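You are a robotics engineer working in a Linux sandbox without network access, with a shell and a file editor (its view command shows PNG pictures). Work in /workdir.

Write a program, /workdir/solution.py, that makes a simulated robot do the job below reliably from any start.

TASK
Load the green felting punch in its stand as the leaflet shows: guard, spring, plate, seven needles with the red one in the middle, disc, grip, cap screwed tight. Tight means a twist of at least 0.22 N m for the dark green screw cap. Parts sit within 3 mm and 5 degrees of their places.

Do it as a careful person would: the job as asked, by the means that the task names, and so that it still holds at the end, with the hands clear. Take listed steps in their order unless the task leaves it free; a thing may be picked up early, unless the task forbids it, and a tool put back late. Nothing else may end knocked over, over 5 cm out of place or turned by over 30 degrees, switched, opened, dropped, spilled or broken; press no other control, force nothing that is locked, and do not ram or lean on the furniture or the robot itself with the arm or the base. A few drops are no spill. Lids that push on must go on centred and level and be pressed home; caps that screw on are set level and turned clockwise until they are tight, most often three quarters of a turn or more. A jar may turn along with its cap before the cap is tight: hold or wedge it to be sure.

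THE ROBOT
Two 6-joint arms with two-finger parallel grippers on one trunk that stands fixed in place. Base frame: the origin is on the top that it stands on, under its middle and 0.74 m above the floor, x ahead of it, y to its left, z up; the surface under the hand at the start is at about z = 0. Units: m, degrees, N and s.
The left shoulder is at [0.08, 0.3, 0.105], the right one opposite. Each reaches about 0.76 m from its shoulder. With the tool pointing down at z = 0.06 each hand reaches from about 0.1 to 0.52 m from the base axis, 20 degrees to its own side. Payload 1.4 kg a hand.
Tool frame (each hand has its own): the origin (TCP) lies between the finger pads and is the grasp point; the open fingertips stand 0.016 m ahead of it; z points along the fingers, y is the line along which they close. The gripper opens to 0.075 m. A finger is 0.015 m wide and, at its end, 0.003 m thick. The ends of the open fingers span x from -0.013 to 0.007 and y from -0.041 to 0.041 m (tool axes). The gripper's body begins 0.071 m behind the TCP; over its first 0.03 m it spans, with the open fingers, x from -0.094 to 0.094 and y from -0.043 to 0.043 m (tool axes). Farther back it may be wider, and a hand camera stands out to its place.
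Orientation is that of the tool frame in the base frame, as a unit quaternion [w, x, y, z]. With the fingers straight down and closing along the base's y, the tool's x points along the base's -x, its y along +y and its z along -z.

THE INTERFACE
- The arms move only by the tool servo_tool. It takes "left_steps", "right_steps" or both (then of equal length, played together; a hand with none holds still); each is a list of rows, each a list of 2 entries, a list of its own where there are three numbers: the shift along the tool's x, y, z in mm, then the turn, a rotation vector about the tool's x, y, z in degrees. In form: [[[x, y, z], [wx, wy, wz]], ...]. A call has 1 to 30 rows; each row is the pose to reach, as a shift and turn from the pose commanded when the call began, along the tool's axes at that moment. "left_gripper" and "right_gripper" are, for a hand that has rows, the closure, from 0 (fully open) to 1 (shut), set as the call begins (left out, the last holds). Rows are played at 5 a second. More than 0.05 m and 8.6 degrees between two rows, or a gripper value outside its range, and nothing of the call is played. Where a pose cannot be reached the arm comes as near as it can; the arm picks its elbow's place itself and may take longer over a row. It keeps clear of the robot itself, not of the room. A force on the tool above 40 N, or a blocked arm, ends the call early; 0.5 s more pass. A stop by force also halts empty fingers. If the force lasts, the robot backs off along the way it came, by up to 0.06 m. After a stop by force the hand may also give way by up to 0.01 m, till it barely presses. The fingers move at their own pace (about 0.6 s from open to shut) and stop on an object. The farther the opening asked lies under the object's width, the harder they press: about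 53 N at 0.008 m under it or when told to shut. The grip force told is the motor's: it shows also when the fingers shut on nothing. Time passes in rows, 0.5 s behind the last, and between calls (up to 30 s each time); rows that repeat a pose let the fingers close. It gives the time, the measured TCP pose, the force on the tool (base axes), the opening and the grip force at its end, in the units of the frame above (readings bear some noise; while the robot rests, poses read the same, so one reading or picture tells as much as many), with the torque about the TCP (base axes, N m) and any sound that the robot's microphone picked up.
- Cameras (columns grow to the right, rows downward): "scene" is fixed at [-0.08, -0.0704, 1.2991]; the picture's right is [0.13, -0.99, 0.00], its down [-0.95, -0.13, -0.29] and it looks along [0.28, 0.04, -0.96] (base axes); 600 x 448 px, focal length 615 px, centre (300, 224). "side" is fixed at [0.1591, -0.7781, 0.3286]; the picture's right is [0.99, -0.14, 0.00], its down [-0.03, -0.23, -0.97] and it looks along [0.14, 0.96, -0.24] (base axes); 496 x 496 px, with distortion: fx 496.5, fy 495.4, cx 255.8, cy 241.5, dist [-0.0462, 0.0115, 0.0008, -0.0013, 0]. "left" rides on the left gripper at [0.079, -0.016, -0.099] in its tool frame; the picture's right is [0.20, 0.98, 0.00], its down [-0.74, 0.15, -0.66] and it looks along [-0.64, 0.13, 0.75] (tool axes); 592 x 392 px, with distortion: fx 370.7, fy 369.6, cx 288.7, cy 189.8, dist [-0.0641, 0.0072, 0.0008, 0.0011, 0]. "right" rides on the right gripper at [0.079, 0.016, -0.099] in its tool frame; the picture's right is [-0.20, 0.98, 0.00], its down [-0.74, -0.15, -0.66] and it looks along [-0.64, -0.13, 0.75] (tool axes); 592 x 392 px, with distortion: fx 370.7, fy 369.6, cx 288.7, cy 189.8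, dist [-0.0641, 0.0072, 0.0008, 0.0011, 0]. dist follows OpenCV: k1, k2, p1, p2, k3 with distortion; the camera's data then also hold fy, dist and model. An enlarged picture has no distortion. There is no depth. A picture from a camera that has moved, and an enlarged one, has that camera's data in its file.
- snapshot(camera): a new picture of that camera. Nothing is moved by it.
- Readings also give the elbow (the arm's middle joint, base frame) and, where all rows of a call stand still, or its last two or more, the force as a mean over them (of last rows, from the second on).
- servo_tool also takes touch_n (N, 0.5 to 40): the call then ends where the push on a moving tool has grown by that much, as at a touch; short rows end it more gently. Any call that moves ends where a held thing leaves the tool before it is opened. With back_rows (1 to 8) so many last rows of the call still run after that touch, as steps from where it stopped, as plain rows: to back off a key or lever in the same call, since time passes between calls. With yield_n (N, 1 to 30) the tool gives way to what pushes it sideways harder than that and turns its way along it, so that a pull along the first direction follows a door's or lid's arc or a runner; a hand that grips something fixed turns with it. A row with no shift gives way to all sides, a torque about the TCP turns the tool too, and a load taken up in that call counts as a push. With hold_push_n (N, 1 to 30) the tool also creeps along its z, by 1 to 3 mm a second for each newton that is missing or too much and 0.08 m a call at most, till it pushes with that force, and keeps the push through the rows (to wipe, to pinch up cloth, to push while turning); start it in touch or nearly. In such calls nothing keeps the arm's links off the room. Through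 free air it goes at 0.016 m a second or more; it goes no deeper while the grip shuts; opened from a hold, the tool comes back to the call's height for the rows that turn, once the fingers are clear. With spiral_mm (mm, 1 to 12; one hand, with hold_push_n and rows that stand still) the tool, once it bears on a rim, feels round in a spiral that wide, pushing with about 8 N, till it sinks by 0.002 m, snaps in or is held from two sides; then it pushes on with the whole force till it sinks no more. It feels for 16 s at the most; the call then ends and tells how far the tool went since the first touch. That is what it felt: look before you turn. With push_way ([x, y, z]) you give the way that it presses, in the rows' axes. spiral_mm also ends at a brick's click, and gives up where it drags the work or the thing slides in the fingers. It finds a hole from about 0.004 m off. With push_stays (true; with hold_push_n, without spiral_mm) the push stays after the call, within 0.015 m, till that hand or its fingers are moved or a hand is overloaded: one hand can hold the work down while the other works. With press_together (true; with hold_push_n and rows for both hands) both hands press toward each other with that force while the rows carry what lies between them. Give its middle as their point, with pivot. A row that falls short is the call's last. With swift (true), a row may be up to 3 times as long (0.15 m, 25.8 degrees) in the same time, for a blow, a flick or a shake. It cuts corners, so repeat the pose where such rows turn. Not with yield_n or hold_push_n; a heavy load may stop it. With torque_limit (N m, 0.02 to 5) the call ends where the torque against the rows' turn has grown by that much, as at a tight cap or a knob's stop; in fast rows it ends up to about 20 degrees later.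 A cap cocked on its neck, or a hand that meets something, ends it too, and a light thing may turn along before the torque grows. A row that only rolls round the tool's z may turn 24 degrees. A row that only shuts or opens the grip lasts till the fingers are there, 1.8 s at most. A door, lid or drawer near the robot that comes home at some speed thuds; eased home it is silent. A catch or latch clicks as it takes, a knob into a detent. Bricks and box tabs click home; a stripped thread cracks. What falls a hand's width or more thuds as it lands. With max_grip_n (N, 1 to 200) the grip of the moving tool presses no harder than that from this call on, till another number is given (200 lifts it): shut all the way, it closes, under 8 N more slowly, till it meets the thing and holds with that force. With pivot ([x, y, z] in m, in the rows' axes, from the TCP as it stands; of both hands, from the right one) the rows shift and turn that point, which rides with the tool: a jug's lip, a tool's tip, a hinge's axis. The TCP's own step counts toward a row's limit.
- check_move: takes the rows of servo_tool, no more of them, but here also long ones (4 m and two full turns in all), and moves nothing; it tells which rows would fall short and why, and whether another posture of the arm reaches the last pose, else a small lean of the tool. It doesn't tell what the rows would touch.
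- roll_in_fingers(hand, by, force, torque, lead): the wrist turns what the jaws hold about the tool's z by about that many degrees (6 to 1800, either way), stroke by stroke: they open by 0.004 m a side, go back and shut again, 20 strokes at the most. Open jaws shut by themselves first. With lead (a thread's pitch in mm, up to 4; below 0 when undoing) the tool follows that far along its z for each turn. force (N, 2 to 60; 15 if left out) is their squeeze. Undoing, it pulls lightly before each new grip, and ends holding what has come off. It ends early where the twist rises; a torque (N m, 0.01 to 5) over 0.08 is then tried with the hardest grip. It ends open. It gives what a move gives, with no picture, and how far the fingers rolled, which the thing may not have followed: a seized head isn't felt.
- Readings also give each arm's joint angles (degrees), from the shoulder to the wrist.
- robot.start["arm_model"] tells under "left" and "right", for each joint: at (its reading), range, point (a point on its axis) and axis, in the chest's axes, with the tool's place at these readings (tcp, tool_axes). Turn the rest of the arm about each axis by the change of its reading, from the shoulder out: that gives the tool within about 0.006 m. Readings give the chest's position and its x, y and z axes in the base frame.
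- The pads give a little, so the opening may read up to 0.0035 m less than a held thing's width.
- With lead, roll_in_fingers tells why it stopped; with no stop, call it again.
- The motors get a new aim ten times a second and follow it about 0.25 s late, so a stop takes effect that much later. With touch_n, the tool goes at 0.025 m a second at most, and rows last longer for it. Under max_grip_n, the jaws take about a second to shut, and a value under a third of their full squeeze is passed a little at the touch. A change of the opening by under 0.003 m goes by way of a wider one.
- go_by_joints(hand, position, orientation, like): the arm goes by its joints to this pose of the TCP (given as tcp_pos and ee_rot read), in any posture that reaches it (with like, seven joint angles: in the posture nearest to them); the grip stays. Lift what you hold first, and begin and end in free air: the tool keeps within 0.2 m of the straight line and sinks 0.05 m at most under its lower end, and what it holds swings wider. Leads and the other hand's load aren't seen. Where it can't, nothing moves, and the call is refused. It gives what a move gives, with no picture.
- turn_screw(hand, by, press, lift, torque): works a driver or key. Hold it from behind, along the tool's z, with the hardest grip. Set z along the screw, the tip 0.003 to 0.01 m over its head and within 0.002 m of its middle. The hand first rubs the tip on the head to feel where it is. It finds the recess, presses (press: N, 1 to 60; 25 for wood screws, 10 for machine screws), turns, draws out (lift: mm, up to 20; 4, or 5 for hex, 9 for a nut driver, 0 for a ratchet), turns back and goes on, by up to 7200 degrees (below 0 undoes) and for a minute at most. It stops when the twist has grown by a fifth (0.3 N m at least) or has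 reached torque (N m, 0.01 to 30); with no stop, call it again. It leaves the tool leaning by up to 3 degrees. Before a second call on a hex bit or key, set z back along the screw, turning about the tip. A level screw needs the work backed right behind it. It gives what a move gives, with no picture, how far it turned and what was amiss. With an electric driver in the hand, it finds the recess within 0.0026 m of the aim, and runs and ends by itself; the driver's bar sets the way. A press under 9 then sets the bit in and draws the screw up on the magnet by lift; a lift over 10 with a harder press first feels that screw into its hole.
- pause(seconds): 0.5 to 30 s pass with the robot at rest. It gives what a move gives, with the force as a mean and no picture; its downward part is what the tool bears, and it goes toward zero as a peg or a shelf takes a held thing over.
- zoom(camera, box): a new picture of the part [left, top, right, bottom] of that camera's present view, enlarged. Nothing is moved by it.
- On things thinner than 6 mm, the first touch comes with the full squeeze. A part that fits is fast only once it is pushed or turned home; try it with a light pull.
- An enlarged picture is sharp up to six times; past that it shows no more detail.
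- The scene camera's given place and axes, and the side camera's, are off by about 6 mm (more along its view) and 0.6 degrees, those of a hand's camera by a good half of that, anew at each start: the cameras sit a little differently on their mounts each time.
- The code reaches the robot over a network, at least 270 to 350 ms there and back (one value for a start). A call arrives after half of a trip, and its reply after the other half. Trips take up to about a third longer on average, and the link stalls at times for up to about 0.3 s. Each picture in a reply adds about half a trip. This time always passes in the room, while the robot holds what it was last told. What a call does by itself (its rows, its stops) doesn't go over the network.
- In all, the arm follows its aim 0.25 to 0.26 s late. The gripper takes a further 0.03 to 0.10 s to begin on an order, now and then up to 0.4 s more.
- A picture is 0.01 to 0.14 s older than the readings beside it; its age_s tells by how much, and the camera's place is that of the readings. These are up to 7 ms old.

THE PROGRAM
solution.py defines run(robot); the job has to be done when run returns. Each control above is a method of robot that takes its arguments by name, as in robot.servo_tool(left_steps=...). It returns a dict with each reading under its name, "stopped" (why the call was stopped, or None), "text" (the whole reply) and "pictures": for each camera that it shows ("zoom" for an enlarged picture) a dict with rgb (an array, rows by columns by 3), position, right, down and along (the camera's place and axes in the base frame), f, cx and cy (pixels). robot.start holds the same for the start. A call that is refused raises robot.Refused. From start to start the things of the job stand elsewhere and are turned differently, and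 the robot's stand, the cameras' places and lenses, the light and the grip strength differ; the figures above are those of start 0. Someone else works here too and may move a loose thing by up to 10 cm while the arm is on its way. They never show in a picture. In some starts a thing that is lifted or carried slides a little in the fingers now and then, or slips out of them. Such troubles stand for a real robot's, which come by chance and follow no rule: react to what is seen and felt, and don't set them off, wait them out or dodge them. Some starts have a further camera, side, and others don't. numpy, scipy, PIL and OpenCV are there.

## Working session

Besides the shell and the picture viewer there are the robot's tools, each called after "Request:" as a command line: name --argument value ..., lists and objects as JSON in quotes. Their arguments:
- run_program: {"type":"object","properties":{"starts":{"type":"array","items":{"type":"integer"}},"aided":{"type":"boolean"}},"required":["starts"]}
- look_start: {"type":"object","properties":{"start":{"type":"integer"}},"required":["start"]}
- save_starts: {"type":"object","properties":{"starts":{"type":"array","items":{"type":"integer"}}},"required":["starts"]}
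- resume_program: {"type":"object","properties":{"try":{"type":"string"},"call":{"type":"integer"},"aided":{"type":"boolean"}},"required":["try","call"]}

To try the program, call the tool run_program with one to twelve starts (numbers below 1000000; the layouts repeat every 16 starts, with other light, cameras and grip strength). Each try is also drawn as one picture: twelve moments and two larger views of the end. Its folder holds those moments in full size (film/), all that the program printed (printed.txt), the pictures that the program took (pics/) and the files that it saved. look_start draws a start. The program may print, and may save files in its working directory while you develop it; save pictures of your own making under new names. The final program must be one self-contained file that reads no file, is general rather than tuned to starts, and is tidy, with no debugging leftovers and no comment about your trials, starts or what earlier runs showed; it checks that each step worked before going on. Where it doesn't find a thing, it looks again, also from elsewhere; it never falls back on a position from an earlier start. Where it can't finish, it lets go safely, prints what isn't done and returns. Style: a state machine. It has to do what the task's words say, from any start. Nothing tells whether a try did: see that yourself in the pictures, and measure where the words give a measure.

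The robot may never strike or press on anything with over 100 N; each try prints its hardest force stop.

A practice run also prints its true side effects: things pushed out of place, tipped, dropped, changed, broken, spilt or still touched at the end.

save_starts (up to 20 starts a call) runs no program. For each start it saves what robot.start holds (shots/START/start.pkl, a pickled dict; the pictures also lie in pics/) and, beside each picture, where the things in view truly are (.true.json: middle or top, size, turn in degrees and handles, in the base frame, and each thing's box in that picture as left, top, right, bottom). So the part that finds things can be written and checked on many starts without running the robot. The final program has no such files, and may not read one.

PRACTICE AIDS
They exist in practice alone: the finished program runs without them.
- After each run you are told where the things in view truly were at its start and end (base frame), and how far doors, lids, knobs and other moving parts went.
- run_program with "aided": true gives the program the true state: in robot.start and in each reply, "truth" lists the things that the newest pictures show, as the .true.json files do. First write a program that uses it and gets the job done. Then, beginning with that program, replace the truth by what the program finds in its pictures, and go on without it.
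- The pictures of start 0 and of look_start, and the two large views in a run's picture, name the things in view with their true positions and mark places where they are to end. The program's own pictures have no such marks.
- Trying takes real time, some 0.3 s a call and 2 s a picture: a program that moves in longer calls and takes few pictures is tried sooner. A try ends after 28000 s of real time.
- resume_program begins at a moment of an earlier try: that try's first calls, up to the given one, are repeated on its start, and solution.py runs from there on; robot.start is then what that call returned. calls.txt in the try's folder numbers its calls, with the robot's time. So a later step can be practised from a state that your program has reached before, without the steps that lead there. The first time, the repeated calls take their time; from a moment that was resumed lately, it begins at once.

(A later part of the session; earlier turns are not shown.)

```bash
cd /workdir && cat src/job.py | head -520
```

```text
@dataclass(frozen=True)
class Part:
    """A part of the punch. Heights are those of its foot above the table."""

    name: str
    shape: object
    width: float    # between the jaws
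    bite: float     # how far the fingertips reach below its top
    stages: tuple   # heights on its way in, each with how well it has to be centred there, if it is in sight
    seat: float     # where it rests when it is home
    period: float = 0    # the turn after which it looks the same again, if it is not simply round
    hole: int = 0      # its place among the plate's holes
    inside: bool = False    # whether it is held by spreading the fingers in it

    def loose(self, play):
        """The opening at which the jaws stand off it by so much in all."""
        return max(self.width - play, 0) if self.inside else self.width + play

    def fills(self, opening):
        """Whether jaws that press with this opening hold it."""
        low, high = (-6, SPREAD - 0.7) if self.inside else (-4, 2)
        return max(self.width + low, 0.35) < opening < self.width + high

    @property
    def mouth(self):
        return self.stages[0][0]


NEEDLE_STAGES = ((104, 0.9), (91, 1.2), (70, 1.5))
PARTS = {part.name: part for part in (
    Part("guard", GUARD, 14.5, 7.0, ((96, 1.0), (62, 0.6), (48, None)), 20, inside=True),
    Part("spring", SPRING, 32.6, 8.0, ((96, 0.8), (78, 0.9)), 55, period=360),
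    Part("plate", PLATE, 39.2, 10.0, ((96, 0.6), (80.5, 1.0)), 80, period=60),
    Part("red needle", NEEDLE, 2.0, 14.0, NEEDLE_STAGES, 23),
    *(Part(f"needle {hole}", NEEDLE, 2.0, 14.0, NEEDLE_STAGES, 23, hole=hole) for hole in range(1, 7)),
    Part("disc", DISC, 32.8, 8.0, ((108.5, 0.45), (102.5, 0.6)), 102),
    Part("grip", GRIP, 50.4, 13.0, ((120, 1.0), (96, 0.5), (84, 1.0), (61, 1.2)), 60),
    Part("cap", CAP, 49.0, 24.0, ((121, 1.2), (108, 0.8), (96, 0.7), (89, 1.0)), 89, period=22.5))}
FINGERTIP = np.array([[5.0, 0.0, 16.7], [-5.8, 0.0, 16.1]])
SLANTS = [(lean, 0) for lean in range(5, 46, 5)]
AWKWARD_SLANTS = list(itertools.product(range(-40, 0, 5), range(-12, 13, 6)))
UNKNOWN = Block(np.eye(4), (2000, 2000), 0, 88)
CRUISE = 58.0
FOLDED = 141.0
CAP_BITE = 24.0
PITCH = 3.0
TRIAL_LIFT = 16.0
NEEDLE_LIFT = 88.0
SPREAD = 5.0
SQUEEZE = 25.0
TIGHT = 0.48
CAP_HOME = 80.0
FREE_TURN = 960.0
RETRIES = 5


def grasp_pose(top, bite, heading, lean, roll=0):
    """The tool pose whose fingertips reach by bite below the top of an upright part, centred on its axis."""
    axes = hand_axes(heading, lean)
    patch = FINGERTIP.mean(0) - np.array([0.17, 0, 0.47]) * bite
    T = pose(axes, np.r_[(top - axes @ patch)[:2], top[2] - bite - (FINGERTIP @ axes[2]).min()])
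    return moved(T, np.r_[0, 0, 0, np.cross(axes[:, 1], UP) * np.radians(roll)], top - UP * bite) if roll else T


def drawn_up(T, height):
    """A tool pose lifted by a height in the plane of its jaws."""
    way = UP - T[:3, 1] * T[2, 1]
    return shifted(T, way / way[2] * height)


def balls_round(shape, T):
    count = int(shape.high / max(2 * shape.radius, 10)) + 1
    centres = line((0, 0, 0), (0, 0, shape.high), count)[0]
    return np.c_[apply(T, centres), np.full(count, np.hypot(shape.radius, shape.high / count / 2))]


class Job:
    """The state machine. Each state is a method that returns the name of the next."""

    def __init__(self, robot):
        self.rig = Rig(robot)
        self.state = "prepare"
        self.places = {}
        self.fitted = {}
        self.bare = None
        self.needles = dict.fromkeys(range(len(SLOTS)))
        self.rack_read = False
        self.tried = collections.defaultdict(list)
        self.rack_levels = collections.defaultdict(list)
        self.arm = self.held = self.turn = self.caught = self.stroke = None
        self.troubles = collections.Counter()
        self.offered = self.released = False
        self.turned = 0.0
        self.tight = False

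    @property
    def part(self):
        return next((part for part in PARTS.values() if part.name not in self.fitted), None)

    @property
    def source(self):
        """The thing on the table that is needed next."""
        if "barrel" not in self.places:
            return "barrel"
        return "rack" if self.part.shape is NEEDLE else self.part.name

    @property
    def hopeless(self):
        return self.troubles[len(self.fitted)] > RETRIES

    @property
    def swerve(self):
        """By how much to vary a camera's bearing, so that a new try does not repeat the last."""
        return (0, 20, -20)[self.troubles[len(self.fitted)] % 3]

    def blocks(self, without=None):
        """The obstacles on the table."""
        mast = upright(np.mean([arm.errors[6:9] for arm in self.rig.arms], 0) * [1, 1, 0])
        blocks = [Block(mast, (0, 0), 48, 45), Block(mast, (0, 0), 38, 115),
                  Block(shifted(mast, [-70, 0, 0]), (65, 0), 26, 900)]
        if without is None:
            blocks.append(Block(np.eye(4), (2000, 2000), 0, CRUISE - 20))
        for name, T in self.places.items():
            if name == "barrel":
                blocks += [Block(T, (41, 61), 0, 12), Block(T, (37, 44), 0, 56)]
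                blocks += [Block(T, (0, 0), 26, self.stack().high)] if without != name else []
            elif name == "rack":
                blocks += [Block(T, (26, 112), 0, 8), Block(T, (16, 110), 0, 46)]
                blocks += [Block(T, (2, 90), 3, 88)] if without != name else []
            elif name == "leaflet":
                blocks.append(Block(T @ pose(rot([0, 0.42, 0]), [0, 0, 0]) @ upright([30, 0, 0]), (30, 212), 0, 300))
            elif name != without:
                blocks.append(Block(T, (0, 0), PARTS[name].shape.radius, PARTS[name].shape.high))
        return blocks

    def stack(self):
        """What shows of the stand and the punch, in the barrel's frame."""
        shown = {"plate": PLATE, "disc": DISC, "grip": GRIP, "cap": PLAIN_CAP}
        parts = [(shown[name], T) for name, T in self.fitted.items() if name in shown]
        return Group([(STAND, np.eye(4)), (BARREL, np.eye(4)), *parts])

    def screens(self, without):
        """The shapes that may hide a thing from a camera, with their poses."""
        shapes = {"barrel": self.stack(), "rack": RACK, "cap": CAP, "plate": PLATE}
        return [*((Jaws(arm.opening), arm.tool()) for arm in self.rig.arms),
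                *((shapes[name], T) for name, T in self.places.items() if name in shapes and name != without)]

    def park(self):
        for arm in self.rig.arms:
            self.rig.travel(arm, arm.rest, self.blocks())

    def prepare(self):
        """Place each hand's camera on its hand by the sight of the open fingers."""
        for arm in self.rig.arms:
            view = self.rig.look(arm, arm.tool()[:3, 3], 40)
            view.T = arm.told_mount
            T, support = find(view, Jaws(arm.opening), np.eye(4), tilt=0.35, spin=0.35, span=12, depths=range(-9, 10, 3))
            note("mount", arm.side, T[:3, 3], support); show("mount", [view], [(Jaws(arm.opening), T)])  #dev
            arm.mount = inv(T) @ arm.told_mount
            self.rig.travel(arm, arm.rest, [UNKNOWN])
        return "survey"

    def vacant(self, T, view):
        """Whether nothing that is known stands at a place on the table, or hides it in a view."""
        point = T[:3, 3]
        sight = point + UP * 30 + np.outer(SIGHT, unit(view.eye - point))
        behind = "leaflet" in self.places and oblong(*apply(inv(self.places["leaflet"]), point)[:2] - [300, 0], (300, 260))
        return (not behind and all(block.clearance(np.array([[*point, 0.0]])) > 8 for block in self.blocks("table"))
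                and all(np.linalg.norm(point[:2] - arm.kin.base) > 60 for arm in self.rig.arms)
                and not any(shape.contains(apply(inv(place), sight)).any() for shape, place in self.screens("table")))

    def spot(self, overview, tiles, close_up):
        """Note the places of the things not yet placed that one camera's views show."""
        places = self.places
        if "leaflet" not in places and (T := find_leaflet(overview)) is not None:
            places["leaflet"] = T
        for _, T in find_round({"barrel"} - set(places), tiles):
            if "barrel" not in places and self.vacant(T, overview):
                T = find_standing(close_up(T, 90), (STAND, STAND_FOOT, BARREL), T, range(-90, 90, 4))
                places.update({} if T is None else {"barrel": T})
        if "rack" not in places and (T := find_rack(overview)) is not None and self.vacant(T, overview):
            T = find_standing(close_up(T, 130), (RACK, RACK_FOOT), T, range(-6, 7, 2))
            places.update({} if T is None else {"rack": T})
        for name, T in find_round(set(TOPS) - {"barrel", *places, *self.fitted}, tiles):
            if name not in places and self.vacant(T, overview):
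                places[name] = T

    def survey(self):
        """Find the things on the table with the scene camera, the arms out of its way."""
        self.park()
        zoom = functools.partial(self.rig.zoom, "scene", camera_pose(self.rig.lenses["scene"]))
        self.places = {name: T for name, T in self.places.items() if name == "barrel"}
        self.rack_read = False
        tiles = [zoom([x, y, 0], 165) for x in (60, 330) for y in (-220, 30, 280)]
        overview = zoom([250, 30, 0], 450)
        self.spot(overview, tiles, lambda T, radius: zoom(apply(T, UP * 40), radius))
        self.bare = bare_spots(overview)
        return "calibrate" if "barrel" in self.places else "search"

    def search(self):
        """Look over the table with the hands' cameras for what the scene camera has not shown."""
        rig, wanted = self.rig, self.source
        blocks = [*self.blocks(), UNKNOWN]
        for x, y in itertools.product((20, 180, 340), (-240, -80, 80, 240)):
            arm, other, target = rig.arms[y < 0], rig.arms[y > 0], np.array([x, y, 0.0])
            radial = bearing(target[:2] - arm.kin.base)
            with contextlib.suppress(Trouble):
                q = rig.vantage(arm, [target], lambda b, e, d: abs(b - radial) / 40 + abs(e - 68) / 10 + abs(d - 340) / 40,
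                                blocks, rig.bulk(other, other.rest), extent=60)
                rig.travel(other, other.rest, blocks)
                rig.travel(arm, q, blocks)
                rig.grip(arm, 75)
                view = rig.look(arm, target, 1000)
                self.spot(view, [view], lambda T, radius: view)
                show("search", [view])  #dev
            if wanted in self.places:
                return "calibrate"
        raise Trouble(f"the {wanted} is nowhere to be seen")

    def calibrate(self):
        """Learn each arm's errors by looking at the barrel from several sides."""
        rig, barrel = self.rig, self.places["barrel"]
        target = apply(barrel, [0, 0, 78])
        for arm in (arm for arm in rig.arms if len(arm.sightings) < 4):
            radial = bearing(target[:2] - arm.kin.base)
            for swerve, slope, far in ((0, 44, 250), (0, 52, 170), (-35, 36, 190), (0, 28, 240), (35, 40, 180)):
                first = not arm.sightings
                q = rig.vantage(arm, [target], lambda b, e, d: abs(b - radial - swerve) / 20 + abs(e - slope) / 10 + abs(d - far) / 40,
                                self.blocks(), rig.bulk(rig.other(arm)), berth=40 if first else 18)
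                rig.travel(arm, q, self.blocks())
                view, T = rig.look(arm, target, 100 if first else 45), barrel
                if first:
                    T = find(view, BARREL, T, spin=10, span=80, tilts=(-6, 0, 6), spins=(-7, 0, 7), depths=range(-32, 33, 8))[0]
                T, support = find(view, BARREL, T, spin=10, span=20, tilts=(-3, 0, 3), spins=(-4, 0, 4), depths=range(-12, 13, 4))
                note("calibrate", arm.side, q, apply(T, [0, 0, 78]) - target, np.degrees(rotvec(T[:3, :3])), support); show("cal", [view], [(BARREL, T)])  #dev
                if support > 0.5:
                    arm.learn(T, barrel, 85, spin=1.0)
            note("errors", arm.side, arm.errors, arm.misfit(arm.errors)[10:].reshape(-1, 6).std(0))  #dev
            if len(arm.sightings) < 4:
                raise Trouble(f"the {arm.side} camera does not find the barrel")
            rig.travel(arm, arm.rest, self.blocks())
        return "choose"

    def choose(self):
        if self.part is None:
            return "tighten"
        if self.source not in self.places:
            return "search"
        if self.part.shape is not NEEDLE:
            return "pick"
        return "draw" if self.rack_read else "read_rack"

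    def plan_place(self, arm, part, held):
        """The room that a hand has at best with a held part over the barrel, and the part's turn that gives it."""
        rig, barrel = self.rig, self.places["barrel"]
        other, options = rig.other(arm), []
        bulk, blocks = rig.bulk(other, other.rest), self.blocks("barrel")
        straight = bearing(barrel[:2, 3] - arm.kin.base) - bearing(held[1, :2]) + 90 - bearing(barrel[:2, 0])
        turns = straight + np.sign(arm.kin.base[1]) * np.array([0, -15, 15, -30, 30, -45, 45])
        if part.shape is PLATE:
            turns = turns + wrap(30 - turns, 60)
        for rank, turn in enumerate(turns):
            postures = [arm.solve(barrel @ upright(self.aside(part) + UP * height, turn) @ inv(held))
                        for height in (part.mouth + 20, part.stages[-1][0])]
            room = min(15, *(min(rig.room(arm, q, blocks, part.loose(10), bulk), arm.kin.margin(q)) for q in postures))
            options.append((room - 0.5 * rank, turn))
            if room >= 15:
                break
        return max(options)

    def grasp_postures(self, arm, part, top, way, lift, leeway):
        """The postures that taking a part calls for: over it, at it, lifted, and off it to all sides by some leeway."""
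        grasp = grasp_pose(top, part.bite, *way)
        poses = [drawn_up(grasp, height) for height in (part.bite + max(20, CRUISE - top[2]), -3, lift)]
        return [arm.solve(T) for T in poses + [shifted(grasp, off) for off in circle(leeway, -5, 6)[0]]]

    def plan_grasp(self, part, top, lift, blocks, across, vetted):
        """The arm and the way (heading, lean, roll) to take a part: one that can also fit it, if there is any."""
        rig, options, best = self.rig, [], (np.inf, None, None)
        for arm, heading, slant in itertools.product(rig.arms, range(-180, 180, 10), SLANTS + AWKWARD_SLANTS):
            reach, (lean, roll) = top[:2] - arm.kin.base, slant
            cost = abs(lean - 20) / 5 if slant in SLANTS else np.inf if part.shape is NEEDLE else 14 + abs(roll) / 4
            cost += abs(wrap(heading - bearing(reach))) / 30 + max(np.linalg.norm(reach) - 330, 0) / 60
            cost += 0 if across is None else max(abs(wrap(heading - across, 180)) - 35, 0) / 10
            cost += sum(3 for side, (h, n, r) in self.tried[part.name]
                        if side == arm.side and abs(wrap(h - heading)) <= 20 and abs(n - lean) <= 5 and r == roll)
            options.append((cost, arm, (heading, *slant)))
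        for cost, arm, way in sorted(options, key=lambda option: option[0]):
            if cost >= best[0]:
                break
            T, other = grasp_pose(top, part.bite, *way), rig.other(arm)
            postures = [arm.solve(drawn_up(T, height)) for height in (0, lift)]
            margin = min(map(arm.kin.margin, postures))
            if margin < 4:
                continue
            room = min(rig.room(arm, q, blocks, part.loose(12), rig.bulk(other, other.rest)) for q in postures)
            sight = np.linspace([*(drawn_up(T, CRUISE - 10) @ arm.mount)[:3, 3], 0], [*top, 8], 12)
            cost += 0.1 * max(10 - room, 0) ** 2 + 0.02 * max(12 - margin, 0) ** 2
            cost += 2 * any(block.clearance(sight) < 0 for block in blocks) + 0.3 * max(postures[0][2] - FOLDED, 0)
            if room > 0 and cost < best[0] and way[1:] in SLANTS:
                room = self.plan_place(arm, part, inv(T) @ upright(top - UP * part.shape.high))[0] - 3
                cost += 0.03 * max(12 - room, 0) ** 2
            if room > 0 and cost < best[0] and vetted(arm, way):
                best = cost, arm, way
        note("grasp plan", part.name, best[0], best[1] and best[1].side, best[2])  #dev
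        return best[1:]

    def approach(self, part, top, lift, blocks, across=None):
        """Bring an open hand over a part, in another way if one was tried before. Returns the way to take it."""
        rig, near = self.rig, None

        def vetted(arm, way):
            postures = self.grasp_postures(arm, part, top, way, lift, leeway)
            return arm is not near or rig.allowed(arm, [*np.linspace(arm.q, postures[0], 9)[1:-1], *postures])

        for leeway in (8, 8, 8, 8, 5, 5, 2, 2):
            arm, way = self.plan_grasp(part, top, lift, blocks, across, vetted)
            if arm is None:
                continue
            self.tried[part.name].append((arm.side, way))
            postures, other = self.grasp_postures(arm, part, top, way, lift, leeway), rig.other(arm)
            if near or min(gap(rig.bulk(arm, q)[:-len(LIMBS) + 1], rig.bulk(other)) for q in postures[:3]) < 55:
                rig.travel(other, other.rest, self.blocks())
            rig.grip(arm, part.loose(12))
            self.arm = arm
            near = arm if rig.try_travel(arm, postures[0], self.blocks()) else None
            if near and vetted(arm, way):
                return way
        raise Trouble(f"no hand can take the {part.name}")

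    def take(self, part, T, way, lift):
        """Close the hand on a part that stands at T, and lift it."""
        rig, arm, shape = self.rig, self.arm, part.shape
        grasp = grasp_pose(apply(T, [0, 0, shape.high]), part.bite, *way)
        over = drawn_up(grasp, part.bite + 5)
        rig.line(arm, over, pace=6)
        rig.trim(arm, over, FINGERTIP[0], within=1.5)
        rig.line(arm, drawn_up(arm.tool(), (grasp - arm.tool())[2, 3]), pace=3, free=False)
        if (arm.tool() - grasp)[2, 3] > 4:
            raise Trouble(f"the fingers do not get down to the {part.name}")
        within, askew = (0.6, 1.0) if shape is NEEDLE else (1.0, 2.5)
        rig.trim(arm, grasp, FINGERTIP[0], within, turned=(askew, askew, 9))
        note("at grasp", (inv(grasp) @ arm.tool())[:3, 3], np.degrees(rotvec((inv(grasp) @ arm.tool())[:3, :3])))  #dev
        self.held = inv(arm.tool()) @ T
        self.held[1, 3] -= apply(self.held, UP * shape.high)[1]
        if shape is NEEDLE:
            rig.grip(arm, part.loose(1))    # turns its hook flat gently: a jolt would wedge it in the rack
        rig.grip(arm, part.width + SPREAD if part.inside else 0, force=SQUEEZE)
        note("gripped", arm.opening)  #dev
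        if not part.fills(arm.opening):
            raise Trouble(f"the jaws have not got hold of the {part.name}")
        arm.load = balls_round(shape, self.held)
        self.places.pop(part.name, None)
        rig.line(arm, drawn_up(arm.tool(), lift), pace=4 if shape is NEEDLE else 10)

    def pick(self):
        """Take a loose part from the table."""
        rig, part = self.rig, self.part
        shape, known = part.shape, self.places[part.name]
        way = self.approach(part, apply(known, [0, 0, shape.high]), CRUISE, self.blocks(part.name))
        arm, screens = self.arm, self.screens(part.name)
        view = rig.look(arm, apply(known, [0, 0, shape.high / 2]), 45)
        spins = np.arange(12) * part.period / 12 if part.period else (0,)
        T, support = find(view, shape, known, screens, tilt=0.5, spin=0.01 + part.period, span=25,
                          depths=range(-15, 16, 5), spins=spins, keep=5)
        note("seen", part.name, (T - known)[:3, 3], tilt_of(T), support); show("see " + part.name, [view], [(shape, T)], screens)  #dev
        if support < 0.42:
            raise Trouble(f"the {part.name} is not where it was")
        if support > 0.55 and shape is not SPRING:
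            in_hand = inv(arm.tool()) @ T
            arm.learn(T, pose(levelled(T), known[:3, 3]), shape.high, doubt=3.0)
            T = arm.tool() @ in_hand
            foot = T[:3, 3]
        else:
            foot = standing(view, T, shape.high)[:3, 3]
        self.take(part, pose(levelled(T), foot), way, CRUISE)
        return "carry" if way[1:] in SLANTS else "set_down"

    def set_down(self):
        """Stand the held part on a free spot, from where it can be taken in a better way."""
        rig, arm, part, blocks, options = self.rig, self.arm, self.part, self.blocks("table"), []
        for (x, y), swerve in itertools.product(self.bare, range(-75, 76, 25)):
            reach = [x, y] - arm.kin.base
            if 170 < np.linalg.norm(reach) < 330 and x > 60 and abs(y) < 300:
                T = upright([x, y, 2], bearing(reach) + swerve + 90 - bearing(self.held[1, :2])) @ inv(self.held)
                space = min(block.clearance(np.array([[x, y, 0, part.shape.radius]])) for block in blocks)
                if space > 20 and arm.kin.margin(arm.solve(raised(T, CRUISE))) > 5:
                    room = rig.room(arm, arm.solve(T), blocks, part.loose(12))
                    options.append((min(room, space / 2, 20) - abs(swerve) / 30, T, [x, y, 0]))
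        if not options:
            raise Trouble(f"there is no free spot for the {part.name}")
        _, T, spot = max(options, key=lambda option: option[0])
        self.offered = False
        note("set down", spot)  #dev
        rig.travel(arm, arm.solve(raised(T, CRUISE)), self.blocks())
        rig.line(arm, T, pace=5, free=False)
        self.let_go(CRUISE + part.shape.high)
        if part.shape is NEEDLE:
            return "clear"
        self.places[part.name] = upright(spot)
        self.tried.pop(part.name)
        return "clear" if self.hopeless else "pick"

    def let_go(self, height):
        """Free the part from the jaws and lift the fingertips to a height."""
        rig, arm = self.rig, self.arm
        rig.grip(arm, self.part.loose(8))
        arm.load = arm.load[:0]
        rig.line(arm, drawn_up(arm.tool(), height - apply(arm.tool(), FINGERTIP)[:, 2].min()), pace=8)

    def rack_view(self, arm, point, radius):
        """A view of a point of the rack, and the rack's pose in it."""
        view, screens = self.rig.look(arm, apply(self.places["rack"], point), radius), self.screens("rack")
        slots = [(NEEDLE if k in self.needles else EMPTY_SLOT, upright(slot)) for k, slot in enumerate(SLOTS)]
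        shape = Group([(RACK, np.eye(4)), *slots])
        T, support = find(view, shape, self.places["rack"], screens, tilt=0.02, spin=5, span=14, depths=(-5, 0, 5),
                          spins=range(-8, 9, 2))
        support = loose_support(view, shape, T, screens, support)
        note("rack", arm.side, (T - self.places["rack"])[:3, 3], apart(T, self.places["rack"])[1], tilt_of(T), support); show("rack", [view], [(shape, T)], self.screens("rack"))  #dev
        if support < 0.38:
            raise Trouble("the rack is not where it was")
        return view, T

    def standing_rack(self, arm, point, radius):
        """The same for a rack that stands: one view tells its distance poorly, so all of an arm's views set its level."""
        view, T = self.rack_view(arm, point, radius)
        self.rack_levels[arm.side].append(T[2, 3])
        seen, level = apply(T, point), np.clip(np.median(self.rack_levels[arm.side]), -4.5, 4.5)
        T = shifted(T, view.on_level(view.project(seen), point[2] + level) - seen)
        self.places["rack"] = upright(T[:3, 3] * [1, 1, 0], bearing(T[:2, 0]))
        return view, T

    def read_rack(self):
        """See which slots of the rack hold a needle, and which of these is red."""
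        rig, rack = self.rig, self.places["rack"]
        across = bearing(rack[:2, 0]) + self.swerve
        arm = min(rig.arms, key=lambda arm: np.linalg.norm(rack[:2, 3] - arm.kin.base))
        other = rig.other(arm)
        rig.travel(other, other.rest, self.blocks())
        rig.grip(arm, 14)
        q = rig.vantage(arm, apply(rack, SLOTS + UP * NEEDLE.high),
                        lambda b, e, d: abs(wrap(b - across, 180)) / 20 + abs(e - 40) / 10 + abs(d - 215) / 40,
                        self.blocks(), rig.bulk(other), extent=12)
        rig.travel(arm, q, self.blocks())
        view, T = self.standing_rack(arm, UP * 65, 90)
        self.needles, self.rack_read = {}, True
        for k, slot in enumerate(SLOTS):
            needle, (support,) = find_needle([view], T @ upright(slot), 40, 75, span=3, swing=5)
            red, green, _ = np.median(needle_colours(view, needle, np.arange(PAINT + 2, 75)), 0)
            note(" slot", k, support, red, green, _, apply(inv(T) @ needle, [0, 0, 70]) - slot)  #dev
            if support > 0.3:
                self.needles[k] = green < 0.55 * red
        return "draw"

    def draw(self):
        """Draw a needle from the rack: first a little way, to see that the rack stays down."""
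        part, rack = self.part, self.places["rack"]
        slots = [k for k, red in self.needles.items() if red == (part.hole == 0)]
        if not slots:
            raise Trouble(f"the rack does not hold the {part.name}")
        slot = SLOTS[slots[0]]
        hole = np.r_[slot[:2], RACK.high]
        way = self.approach(part, apply(rack, slot + UP * NEEDLE.high), NEEDLE_LIFT, self.blocks("rack"), bearing(rack[:2, 0]))
        arm = self.arm
        view, rack = self.standing_rack(arm, hole, 55)
        T, (support,) = find_needle([view], rack @ upright(slot), 40, 75, span=3, swing=5)
        note("needle", slots[0], apply(inv(rack) @ T, [0, 0, 70]) - slot, tilt_of(T), support); show("see needle", [view], [(NEEDLE, T)], [(RACK, rack)])  #dev
        if support < 0.3:
            raise Trouble(f"the {part.name} is not in its slot")
        del self.needles[slots[0]]
        self.take(part, upright(apply(T, [0, 0, 45]) - UP * 45), way, TRIAL_LIFT)
        with contextlib.suppress(Trouble):
            view, after = self.rack_view(arm, hole, 55)
            was, now = apply(rack, hole), apply(after, hole)
            note("after lift", now - was, np.linalg.norm(np.cross(now - was, unit(was - view.eye))), arm.opening, arm.force)  #dev
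            if np.linalg.norm(np.cross(now - was, unit(was - view.eye))) < 3:
                self.rig.line(arm, raised(arm.tool(), NEEDLE_LIFT - TRIAL_LIFT), pace=6)
                return "carry"
        self.rig.line(arm, drawn_up(arm.tool(), (T - arm.tool() @ self.held)[2, 3]), pace=3, free=False)
        self.let_go(CRUISE + RACK.high)
        raise Trouble(f"the {part.name} sticks in the rack")

    def aside(self, part):
        """How far a part's place lies off the barrel's axis."""
        return apply(self.fitted["plate"], HOLES[part.hole]) * [1, 1, 0] if part.hole else np.zeros(3)

    def goal(self, height):
        """The pose of the present part at a height over its place."""
        return self.places["barrel"] @ upright(self.aside(self.part) + UP * height, self.turn)

    def watch(self, target, postures):
        """The posture in which the other hand's camera sees a target from the side, clear of the working arm."""
        rig, arm = self.rig, self.arm
        other, bulk = rig.other(arm), np.vstack([rig.bulk(arm, q) for q in postures])
        own = bearing(target - (arm.tool(postures[0]) @ arm.mount)[:3, 3])
        if other.opening < 70:
            rig.grip(other, 75)
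        sight = target - (other.tool() @ other.mount)[:3, 3]
        if (not self.swerve and abs(wrap(bearing(sight) - own, 180)) > 55 and np.linalg.norm(sight) < 240
                and rig.sees(other, other.q, target, 28, bulk) and rig.room(other, other.q, (), other=bulk) > 5):
            return other.q + other.slack
        across = own + 90 + self.swerve
        return rig.vantage(other, [target], lambda b, e, d: abs(wrap(b - across, 180)) / 20 + abs(e - 30) / 12 + d / 80,
                           self.blocks(), bulk, extent=38)

    def carry(self):
        """Bring the part over its place, and the other hand's camera beside it."""
        rig, arm, part = self.rig, self.arm, self.part
        load, arm.load = arm.load, arm.load[:0]
        room, self.turn = self.plan_place(arm, part, self.held)
        arm.load = load
        note("place room", room)  #dev
        if not self.holding():
            raise Trouble(f"the {part.name} has slipped out of the hand")
        if room < -8 and part.shape is not NEEDLE:
            self.troubles[len(self.fitted)] += 1
            return "set_down"
        if room < -8:
```

```bash
cd /workdir && sed -n 520,840p src/job.py; cat src/dev.py
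```

```text
        if room < -8:
            raise Trouble(f"the {part.name} cannot be held over the barrel")
        postures = [arm.solve(self.goal(height) @ inv(self.held)) for height in (part.mouth + 17, part.stages[-1][0])]
        other, watch = rig.other(arm), self.watch(self.goal(part.mouth + part.shape.high / 5)[:3, 3], postures)
        if rig.room(other, watch, ()) < 12:
            if rig.room(arm, postures[0], ()) < 5:
                rig.travel(other, other.rest, self.blocks())
            rig.travel(arm, postures[0], self.blocks())
        rig.travel(other, watch, self.blocks())
        rig.travel(arm, postures[0], self.blocks())
        rig.travel(other, watch, self.blocks())
        return "insert"

    def register(self, arm, view, others):
        """Set an arm's errors right by the sight of the punch, if enough of that is in the picture."""
        barrel, stack = self.places["barrel"], self.stack()
        if len(visible_outline(view, stack, barrel, others)[0]) < 60:
            return
        T, support = find(view, stack, barrel, others, shift=1.5, tilt=0.1, spin=0.1, span=8, depths=(0,))
        support = loose_support(view, stack, T, others, support)
        if support > 0.4 and self.part and self.part.shape in (NEEDLE, DISC):
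            T = fit([view], PLATE, T @ self.fitted["plate"], [*others, (BARREL, T)], shift=1.5, tilt=0.1, spin=5.0,
                    reaches=(0.7, 0.35, 0.15))[0]
            if arm is self.arm:
                self.fitted["plate"] = upright(UP * PARTS["plate"].seat, bearing((inv(barrel) @ T)[:2, 0]))
            T = T @ inv(self.fitted["plate"])
        shift = apply(barrel, UP * 95) - apply(T, UP * 95)
        note("  register", arm.side, shift, support)  #dev
        if support < min(0.24 + 0.025 * np.linalg.norm(shift), 0.5):
            show("lost", [view], [(stack, T)], others)  #dev
            raise Trouble(f"the {arm.side} camera does not find the barrel")
        arm.errors[6:9] += shift
        view.T = shifted(view.T, shift)

    def barrel_views(self, low, high, others=()):
        """Both hands' views of the punch between two heights, the working hand's first."""
        others, views = [*others, *((Jaws(arm.opening), arm.tool()) for arm in self.rig.arms)], []
        radius = max((high - low) / 2 + 8, 46 if "disc" in self.fitted else 38)
        for arm in (self.arm, self.rig.other(self.arm)):
            views.append(self.rig.look(arm, apply(self.places["barrel"], UP * (low + high) / 2), radius))
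            self.register(arm, views[-1], others)
        return views

    def measure(self):
        """See where the held part is. Returns its pose."""
        arm, part, shape = self.arm, self.part, self.part.shape
        if not self.holding():
            raise Trouble(f"the {part.name} has slipped out of the hand")
        guess = arm.tool() @ self.held
        top = apply(guess, [0, 0, shape.high - (part.bite if shape is NEEDLE else 0)])[2]
        views = self.barrel_views(70, top, [(shape, guess)])
        guess = arm.tool() @ self.held
        others = [(self.stack(), self.places["barrel"]), (Jaws(arm.opening if part.inside else part.width), arm.tool())]
        if shape is NEEDLE:
            T, support = find_needle(views, guess, max(2, 106 - guess[2, 3]), shape.high - part.bite - 1)
        else:
            found, pinch = [], apply(guess, UP * (shape.high - part.bite / 2))
            for swing in np.radians([0, -6, 6, -12, 12, -18, 18]):
                trial = moved(guess, np.r_[0, 0, 0, arm.tool()[:3, 1] * swing], pinch)
                found.append(find_in_pair(views, shape, trial, others, tilt=3, spin=0.01 + part.period, span=8, keep=2))
                if np.mean(found[-1][1]) > 0.62:
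                    break
            T, support = max(found, key=lambda item: sum(item[1]))
            support = [loose_support(view, shape, T, others, share) for view, share in zip(views, support)]
        note("measure", part.name, "foot", (T - self.goal(0))[:3, 3], "tilt", np.degrees(T[:2, 2]), "change", (T - guess)[:3, 3], np.array(support), arm.opening, true_place(part, self)); show("measure " + part.name, views, [(shape, T), others[0]], others)  #dev
        if min(support) < 0.25:
            raise Trouble(f"the {part.name} is not seen in the hand")
        self.held = inv(arm.tool()) @ T
        if shape is not PLATE:
            self.turn += bearing((inv(guess) @ T)[:2, 0])
        return T

    def centre(self, height, within):
        """Centre the held part over its place, its foot at about a height. Returns the true height."""
        arm, part = self.arm, self.part
        outside = height == part.mouth
        point = UP * min(part.mouth - height, part.shape.high) * (part.shape in (GUARD, SPRING, NEEDLE))
        turned = np.array([1.3, 1.3, 1.2 if part.shape is PLATE else 12.0])
        for attempt in range(6):
            if attempt or outside:
                self.rig.trim(arm, self.goal(height) @ inv(self.held), apply(self.held, point), 0.8 * within, turned)
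            T = self.measure()
            if T[2, 3] > height + 5 and not outside:
                raise Trouble(f"the {part.name} does not go in")
            slack = 1 + 0.25 * max(attempt - 1, 0)
            askew = apart(T, self.goal(0))[1] if part.shape is PLATE else tilt_of(T)
            if np.linalg.norm((apply(T, point) - self.goal(0)[:3, 3])[:2]) < within * slack and askew < 2 * slack:
                return T[2, 3]
            height = height if outside else T[2, 3]
        raise Trouble(f"the {part.name} does not come to the middle")

    def insert(self):
        """Lower the part into its place stage by stage, centring it at each, and let it go."""
        rig, arm, part = self.rig, self.arm, self.part
        self.offered = True
        self.measure()
        rig.line(arm, self.goal(part.mouth + 0.5) @ inv(self.held), pace=3)
        now = part.mouth
        for height, within in part.stages:
            if height < part.mouth:
                rig.line(arm, raised(arm.tool(), height - now), pace=max(2.0, (now - height) / 8), free=False)
                note("lowered", (arm.tool() @ self.held - self.goal(0))[:3, 3], arm.force)  #dev
            now = self.centre(height, within) if within else (arm.tool() @ self.held)[2, 3]
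            if now > height + 5:
                raise Trouble(f"the {part.name} does not go in")
        self.released = True
        self.let_go(max(self.stack().high, now + part.shape.high, part.seat + part.shape.high) + 12)
        return "check"

    def find_released(self, views):
        """The pose of a round part that was let go, home or caught on its way there; None if it does not show."""
        part, screens, found = self.part, self.screens(self.part.name), []
        spins = {SPRING: np.arange(0, 360, 15), CAP: np.arange(0, 22.5, 2.8), PLATE: np.arange(-20, 21, 4)}.get(part.shape, [0])
        snags = np.arange(part.mouth - 4, max(part.seat + 3, 84 - part.shape.high), -2)
        for height in (*snags, part.seat):
            tilts = [np.zeros(3)] if height == part.seat else [np.zeros(3), *circle(0.09, 0, 6)[0]]
            trials = [moved(self.goal(height) @ upright([0, 0, 0], spin), np.r_[0, 0, 0, tilt],
                            self.goal(height + part.shape.high)[:3, 3]) for tilt in tilts for spin in spins]
            T, support = fit(views, part.shape, best_match(views, part.shape, trials, screens), screens,
                             shift=1, tilt=2, spin=0.01 + part.period)
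            found.append((sum(support) / max(np.count_nonzero(support), 1) + 0.2 * (height == part.seat), T))
        note("  hypotheses", np.array([s for s, _ in found]))  #dev
        support, T = max(found, key=lambda item: item[0])
        return T if support > 0.53 else None

    def find_released_needle(self, views):
        """The pose of a needle that was let go, by the paint on its head; None if it does not show."""
        seat, rim = self.goal(self.part.seat), apply(self.places["barrel"], circle(18.6, 105)[0])

        def paint(points):
            return np.array([warmth(view.sample(view.project(apply(seat, points))))
                             - np.median(warmth(view.sample(view.project(rim)))) for view in views])

        lifts = np.arange(1, 52)
        painted = paint(np.outer(NEEDLE.high + lifts, UP)).min(0) > 0.2
        note("  paint", paint(HEAD).max(1), lifts[painted])  #dev
        if paint(HEAD).max(1).mean() > 0.13:
            return raised(seat, painted.argmin()) if painted[:5].all() else seat
        return raised(seat, lifts[painted].max()) if painted.sum() > 12 else None

    def peer(self, swerve):
        """Bring the working hand's camera over the punch, and the other hand's beside it."""
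        rig, arm, target = self.rig, self.arm, apply(self.places["barrel"], UP * 95)
        other, toward = rig.other(arm), bearing(target[:2] - arm.kin.base) + swerve
        q = rig.vantage(arm, [target], lambda b, e, d: abs(b - toward) / 20 + abs(e - 65) / 6 + d / 80,
                        self.blocks(), rig.bulk(other))
        rig.travel(arm, q, self.blocks())
        rig.travel(other, self.watch(target, [q]), self.blocks())

    def review(self):
        """Look at the punch from new places."""
        self.peer(self.swerve)
        return "check"

    def check(self):
        """See that the part sits in its place. The guard does when it has dropped out of sight."""
        part, barrel = self.part, self.places["barrel"]
        seat = self.goal(part.seat)
        for swerve in (0, -25, 25):
            if swerve:
                self.peer(swerve)
            views = self.barrel_views(65, max(part.seat + part.shape.high, 110), [(part.shape, seat)])
            T = self.find_released_needle(views) if part.shape is NEEDLE else self.find_released(views)
            T = seat if T is None and part.shape is GUARD and self.released else T
            show("placed " + part.name, views, [(part.shape, seat if T is None else T)], [(BARREL, barrel)])  #dev
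            if T is not None:
                break
        self.offered = self.released = False
        if T is None:
            raise Trouble(f"the {part.name} is not in the punch")
        note("placed", part.name, (T - self.goal(0))[:3, 3], tilt_of(T), apart(T, seat)[1], true_place(part, self))  #dev
        if T[2, 3] > part.seat + 2.2 or (apart(T, seat)[1] if part.shape is PLATE else tilt_of(T)) > 4:
            self.caught, self.offered = T, True
            return "retake"
        self.fitted[part.name] = upright((inv(barrel) @ seat)[:3, 3], bearing((inv(barrel) @ T)[:2, 0]))
        return "choose"

    def retake(self):
        """Lift a part that has not gone home off the punch again."""
        part, axes = self.part, self.arm.tool()[:3, :3]
        self.troubles[len(self.fitted)] += 1
        if self.hopeless:
            return "clear"
        self.rig.grip(self.arm, part.loose(12))
        way = bearing(axes[:2, 1]) - 90, 180 - tilt_of(axes)
        self.take(part, self.caught, way, part.mouth + 17 - self.caught[2, 3])
        return "carry"

    def plan_strokes(self, top):
        """The arm, lean and headings of the best clockwise stroke round the cap."""
        rig, options, blocks = self.rig, [], self.blocks("barrel")
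        for arm, lean in itertools.product(rig.arms, range(0, 31, 5)):
            other, stroke = rig.other(arm), []
            bulk, radial = rig.bulk(other, other.rest), bearing(top[:2] - arm.kin.base)
            for heading in radial + np.arange(90, -91, -10):
                postures = [arm.solve(grasp_pose(top, bite, heading, lean)) for bite in (CAP_BITE + 5, -18)]
                free = min(rig.room(arm, q, blocks, 65, bulk) for q in postures) > 15
                stroke = [*stroke[-10:], heading] if free else []
                if stroke:
                    options.append((len(stroke) - lean / 10 - abs(np.mean(stroke) - radial) / 100, arm, lean, stroke))
        return max(options, key=lambda option: option[0])[1:]

    def round_cap(self, heading, bite=CAP_BITE):
        """The tool pose round the cap for a heading."""
        top = apply(self.places["barrel"] @ self.fitted["cap"], UP * CAP.high)
        return grasp_pose(top, bite, heading, self.stroke[0])

    def see_cap(self):
        """Measure how far down the cap has got. Returns its pose."""
        barrel = self.places["barrel"]
        views = self.barrel_views(60, 135)
        others = [(GRIP, barrel @ upright(UP * PARTS["grip"].seat)), (Jaws(self.arm.opening), self.arm.tool())]
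        T, support = find_in_pair(views, CAP, barrel @ self.fitted["cap"], others, tilt=3, spin=22.5, span=4, keep=2,
                                  spins=np.arange(0, 22.5, 2.8))
        note("cap", (T - barrel)[:3, 3], tilt_of(T), wrap(bearing(T[:2, 0]), 22.5), np.array(support), true_place(PARTS["cap"], self), [(t["yaw"], t["tilt"]) for t in DEV["last"].get("truth", []) if t["name"] in (NAMES["cap"], NAMES["barrel"])]); show("cap", views, [(CAP, T)], others)  #dev
        if min(support) < 0.25:
            raise Trouble("the cap is not seen on the barrel")
        self.fitted["cap"] = upright(UP * T[2, 3], bearing((inv(barrel) @ T)[:2, 0]))
        return T

    def tighten(self):
        """Bring an open hand round the cap, and the other hand's camera beside it."""
        rig = self.rig
        top = apply(self.places["barrel"] @ self.fitted["cap"], UP * CAP.high)
        self.arm, *self.stroke = self.plan_strokes(top)
        arm, other, headings = self.arm, rig.other(self.arm), self.stroke[1]
        note("strokes", arm.side, self.stroke[0], headings[0], headings[-1])  #dev
        postures = [arm.solve(self.round_cap(heading, bite)) for bite in (-15, CAP_BITE) for heading in headings]
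        bulk = np.vstack([rig.bulk(arm, q) for q in postures])
        watch = rig.vantage(other, [top - UP * 35], lambda b, e, d: abs(e - 22) / 10 + d / 80, self.blocks(), bulk)
        rig.travel(other, watch, self.blocks())
        rig.grip(arm, 65)
        rig.travel(arm, postures[0], self.blocks())
        rig.travel(other, watch, self.blocks())
        self.see_cap()
        rig.line(arm, self.round_cap(headings[0]), pace=5)
        return "screw"

    def screw(self):
        """Turn the cap clockwise by one stroke, near the end of its thread bit by bit until the twist is enough."""
        rig, arm, (_, (first, *_, last)) = self.rig, self.arm, self.stroke
        rig.take_hold(arm)
        rig.trim(arm, self.round_cap(first), np.zeros(3), within=0.8)
        rig.grip(arm, 0, force=SQUEEZE + 5)
        if not PARTS["cap"].fills(arm.opening):
            raise Trouble("the jaws have not got hold of the cap")
        heading, twist = first, 0.0
        while heading > last and twist < TIGHT:
            free_turn = min(FREE_TURN - self.turned, (self.fitted["cap"][2, 3] - CAP_HOME) * 360 / PITCH + heading - first)
            turn = min(max(free_turn, 5), heading - last)
            headings = np.linspace(heading, heading - turn, int(turn / 4) + 2)[1:]
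            heading, self.turned = heading - turn, self.turned + turn
            if stopped := rig.follow(arm, [arm.solve(self.round_cap(h, CAP_BITE + 1 + (first - h) * PITCH / 360))
                                           for h in headings], free=False):
                raise Trouble(f"the {arm.side} arm was stopped: {stopped}")
            twist = arm.moment[2]
            note(" turned", self.turned, heading - bearing(arm.tool()[:2, 1]) + 90, "F", arm.force, "M", arm.moment, arm.opening)  #dev
        self.fitted["cap"] = self.fitted["cap"] @ upright(UP * (heading - first) * PITCH / 360, heading - first)
        rig.grip(arm, 65)
        if twist >= TIGHT or self.turned > FREE_TURN + 720:
            self.tight = twist >= TIGHT
            return "prove"
        rig.follow(arm, [arm.solve(self.round_cap(h)) for h in np.linspace(heading, first, 16)])
        self.see_cap()
        return "screw"

    def prove(self):
        """See that the cap has become tight at the end of its thread, and not by catching on the way."""
        self.rig.line(self.arm, raised(self.arm.tool(), CAP_BITE + 15))
        if self.see_cap()[2, 3] > CAP_HOME + 2.5:
            self.tight = False
            raise Trouble("the cap has not come down")
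        return "clear"

    def holding(self):
        return self.arm is not None and len(self.arm.load) > 0 and self.part.fills(self.arm.opening)

    def recover(self):
        """Lift the hand clear after a trouble; go on with what it still holds, or else look afresh."""
        rig, arm = self.rig, self.arm
        if arm is not None:
            if not self.holding():
                arm.load = arm.load[:0]
                rig.grip(arm, (self.part or PARTS["cap"]).loose(12))
            with contextlib.suppress(Trouble):
                for _ in range(12):
                    if min(block.clearance(arm.hand(arm.tool())) for block in self.blocks()) < 8:
                        rig.line(arm, raised(arm.tool(), 15), pace=4)
        if self.holding():
            stuck = self.troubles[len(self.fitted)] % 2 == 0 and self.part.shape is not NEEDLE
            return "set_down" if stuck or self.hopeless else "carry"
        if self.hopeless or self.tight:
            return "clear"
        return "review" if self.offered else "survey"

    def clear(self):
        self.park()


def run(robot):
    job = Job(robot)
    job = resumed(job, robot)  #dev
    while job.state:
        if checkpoint(job): break  #dev
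        try:
            job.state = getattr(job, job.state)()
        except (Trouble, robot.Refused) as trouble:
            note("TROUBLE", job.state, trouble)  #dev
            job.troubles[len(job.fitted)] += 1
            job.state = "recover" if job.troubles[len(job.fitted)] < RETRIES + 4 else None
    left = [name for name in PARTS if name not in job.fitted] + ["tightening the cap"] * (not job.tight)
    if left:
        print("Not done:", ", ".join(left))


import os, pickle, time, json
np.set_printoptions(precision=2, suppress=True, linewidth=190)
DEV = dict(calls=[], records=[], n=0, time=0, truth={}, log=None, dir='dbg')
def note(*a):
    if DEV['log'] is None: DEV['log'] = open('notes.txt', 'w')
    print(f"[{DEV['n']}]", *[round(float(x), 2) if isinstance(x, (float, np.floating)) else x for x in a], file=DEV['log'], flush=True)
def record(kind, **k): DEV['records'].append(dict(k, kind=kind, n=DEV['n']))
def show(tag, views, items=(), others=()):
    os.makedirs(DEV['dir'], exist_ok=True); ims = []
    record('show', tag=tag, views=[v.T for v in views], poses=[T for _, T in items])
    for view in views:
        im = np.ascontiguousarray(view.rgb[:, :, ::-1]).copy()
        for k, (sh, T) in enumerate(items):
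            p, t = visible_outline(view, sh, T, [o for o in list(items) + list(others) if o[0] is not sh])
            for u in view.project(apply(T, p)): cv2.circle(im, tuple(np.round(u * 16).astype(int)), 10, [(255, 0, 255), (0, 255, 255), (255, 128, 0)][k % 3], -1, cv2.LINE_AA, 4)
        ims.append(im[::-1, ::-1] if view.T[2, 1] > 0 else im)
    h = max(i.shape[0] for i in ims)
    cv2.imwrite(f"{DEV['dir']}/{DEV['n']:04d}_{tag.replace(' ', '_')}.jpg", np.hstack([np.pad(i, ((0, h - i.shape[0]), (0, 0), (0, 0))) for i in ims]), [cv2.IMWRITE_JPEG_QUALITY, 92])
NAMES = dict(barrel='green punch barrel', rack='beech needle rack', leaflet='punch leaflet', guard='clear guard tube', spring='guard spring', plate='white needle plate', disc='black pressure disc', grip='orange grip ring', cap='dark green screw cap')
def true_place(part, job):
    for t in DEV.get('last', {}).get('truth', []):
        if t['name'] == NAMES['barrel']: DEV['off'] = job.places['barrel'][:3, 3] - np.array(t['centre']) * [1000, 1000, 0]
    tr = DEV.get('last', {}).get('truth', []); c = (job.goal(0) if job.part else job.places['barrel'])[:3, 3] - DEV.get('off', 0)
    ts = [t for t in tr if t['name'] == NAMES.get(part.name) or (part.shape is NEEDLE and 'needle' in t['name'] and t['name'] not in NAMES.values() and np.linalg.norm(np.array(t['centre'][:2]) * 1000 - c[:2]) < 5)]
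    return ' '.join(f"TRUE {np.round(np.array(t['centre'][:2]) * 1000 - c[:2])} t{t.get('tilt')} z{t.get('foot_top_z')}" for t in ts)
RESUME, STOP = None, None
def _plain(o): return {k: v for k, v in o.__dict__.items() if k not in ('rig', 'arm', 'kin', 'robot', 'arms')}
def checkpoint(job):
    note('STATE', job.state, job.part.name if job.part else '', 't', DEV['time'])
    os.makedirs('state', exist_ok=True)
    pickle.dump(dict(job=_plain(job), arm=job.arm and job.arm.side, arms=[_plain(a) for a in job.rig.arms], n=DEV['n']), open(f"state/{DEV['n']}.pkl", 'wb'))
    return STOP and STOP(job)
def resumed(job, robot):
    if RESUME:
        d = pickle.load(open(f'/workdir/runs/{RESUME[0]}/state/{RESUME[1]}.pkl', 'rb')); job.__dict__.update(d['job']); DEV['n'] = d['n']
        for a, x in zip(job.rig.arms, d['arms']):
            a.__dict__.update(x)
            if a.side == d['arm']: job.arm = a
    return job
class Recorder:
    def __init__(s, robot):
        s.r, s.start, s.Refused = robot, robot.start, robot.Refused
        if RESUME: s.start = pickle.load(open(f'/workdir/runs/{RESUME[0]}/calls.pkl', 'rb'))
        s.file = open('calls.pkl', 'wb'); pickle.dump(s.start, s.file)
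    def __getattr__(s, name):
        def call(**k):
            try: r = getattr(s.r, name)(**k)
            except s.Refused as e:
                pickle.dump((name, k, str(e)), s.file); note('REFUSED', name, e); raise
            DEV['n'] += 1; DEV['time'] = r.get('time', DEV['time']); DEV['last'] = r
            for l in r.get('text', '').split('\n'):
                if 'sound' in l or 'heard' in l: note('SOUND', l)
            keep = dict(r, pictures={c: dict(p, rgb=cv2.imencode('.png', p['rgb'])[1]) for c, p in r.get('pictures', {}).items()})
            keep['n'] = DEV['n']; pickle.dump((name, k, keep), s.file); s.file.flush()
            return r
        return call
_run = run
def run(robot):
    t = time.time()
    try: _run(Recorder(robot))
    except Exception:
        import traceback; note('CRASH', traceback.format_exc()); print('CRASH, see notes.txt')
    finally:
        pickle.dump(DEV['records'], open('records.pkl', 'wb')); note('real', time.time() - t, 'cpu', time.process_time())
```

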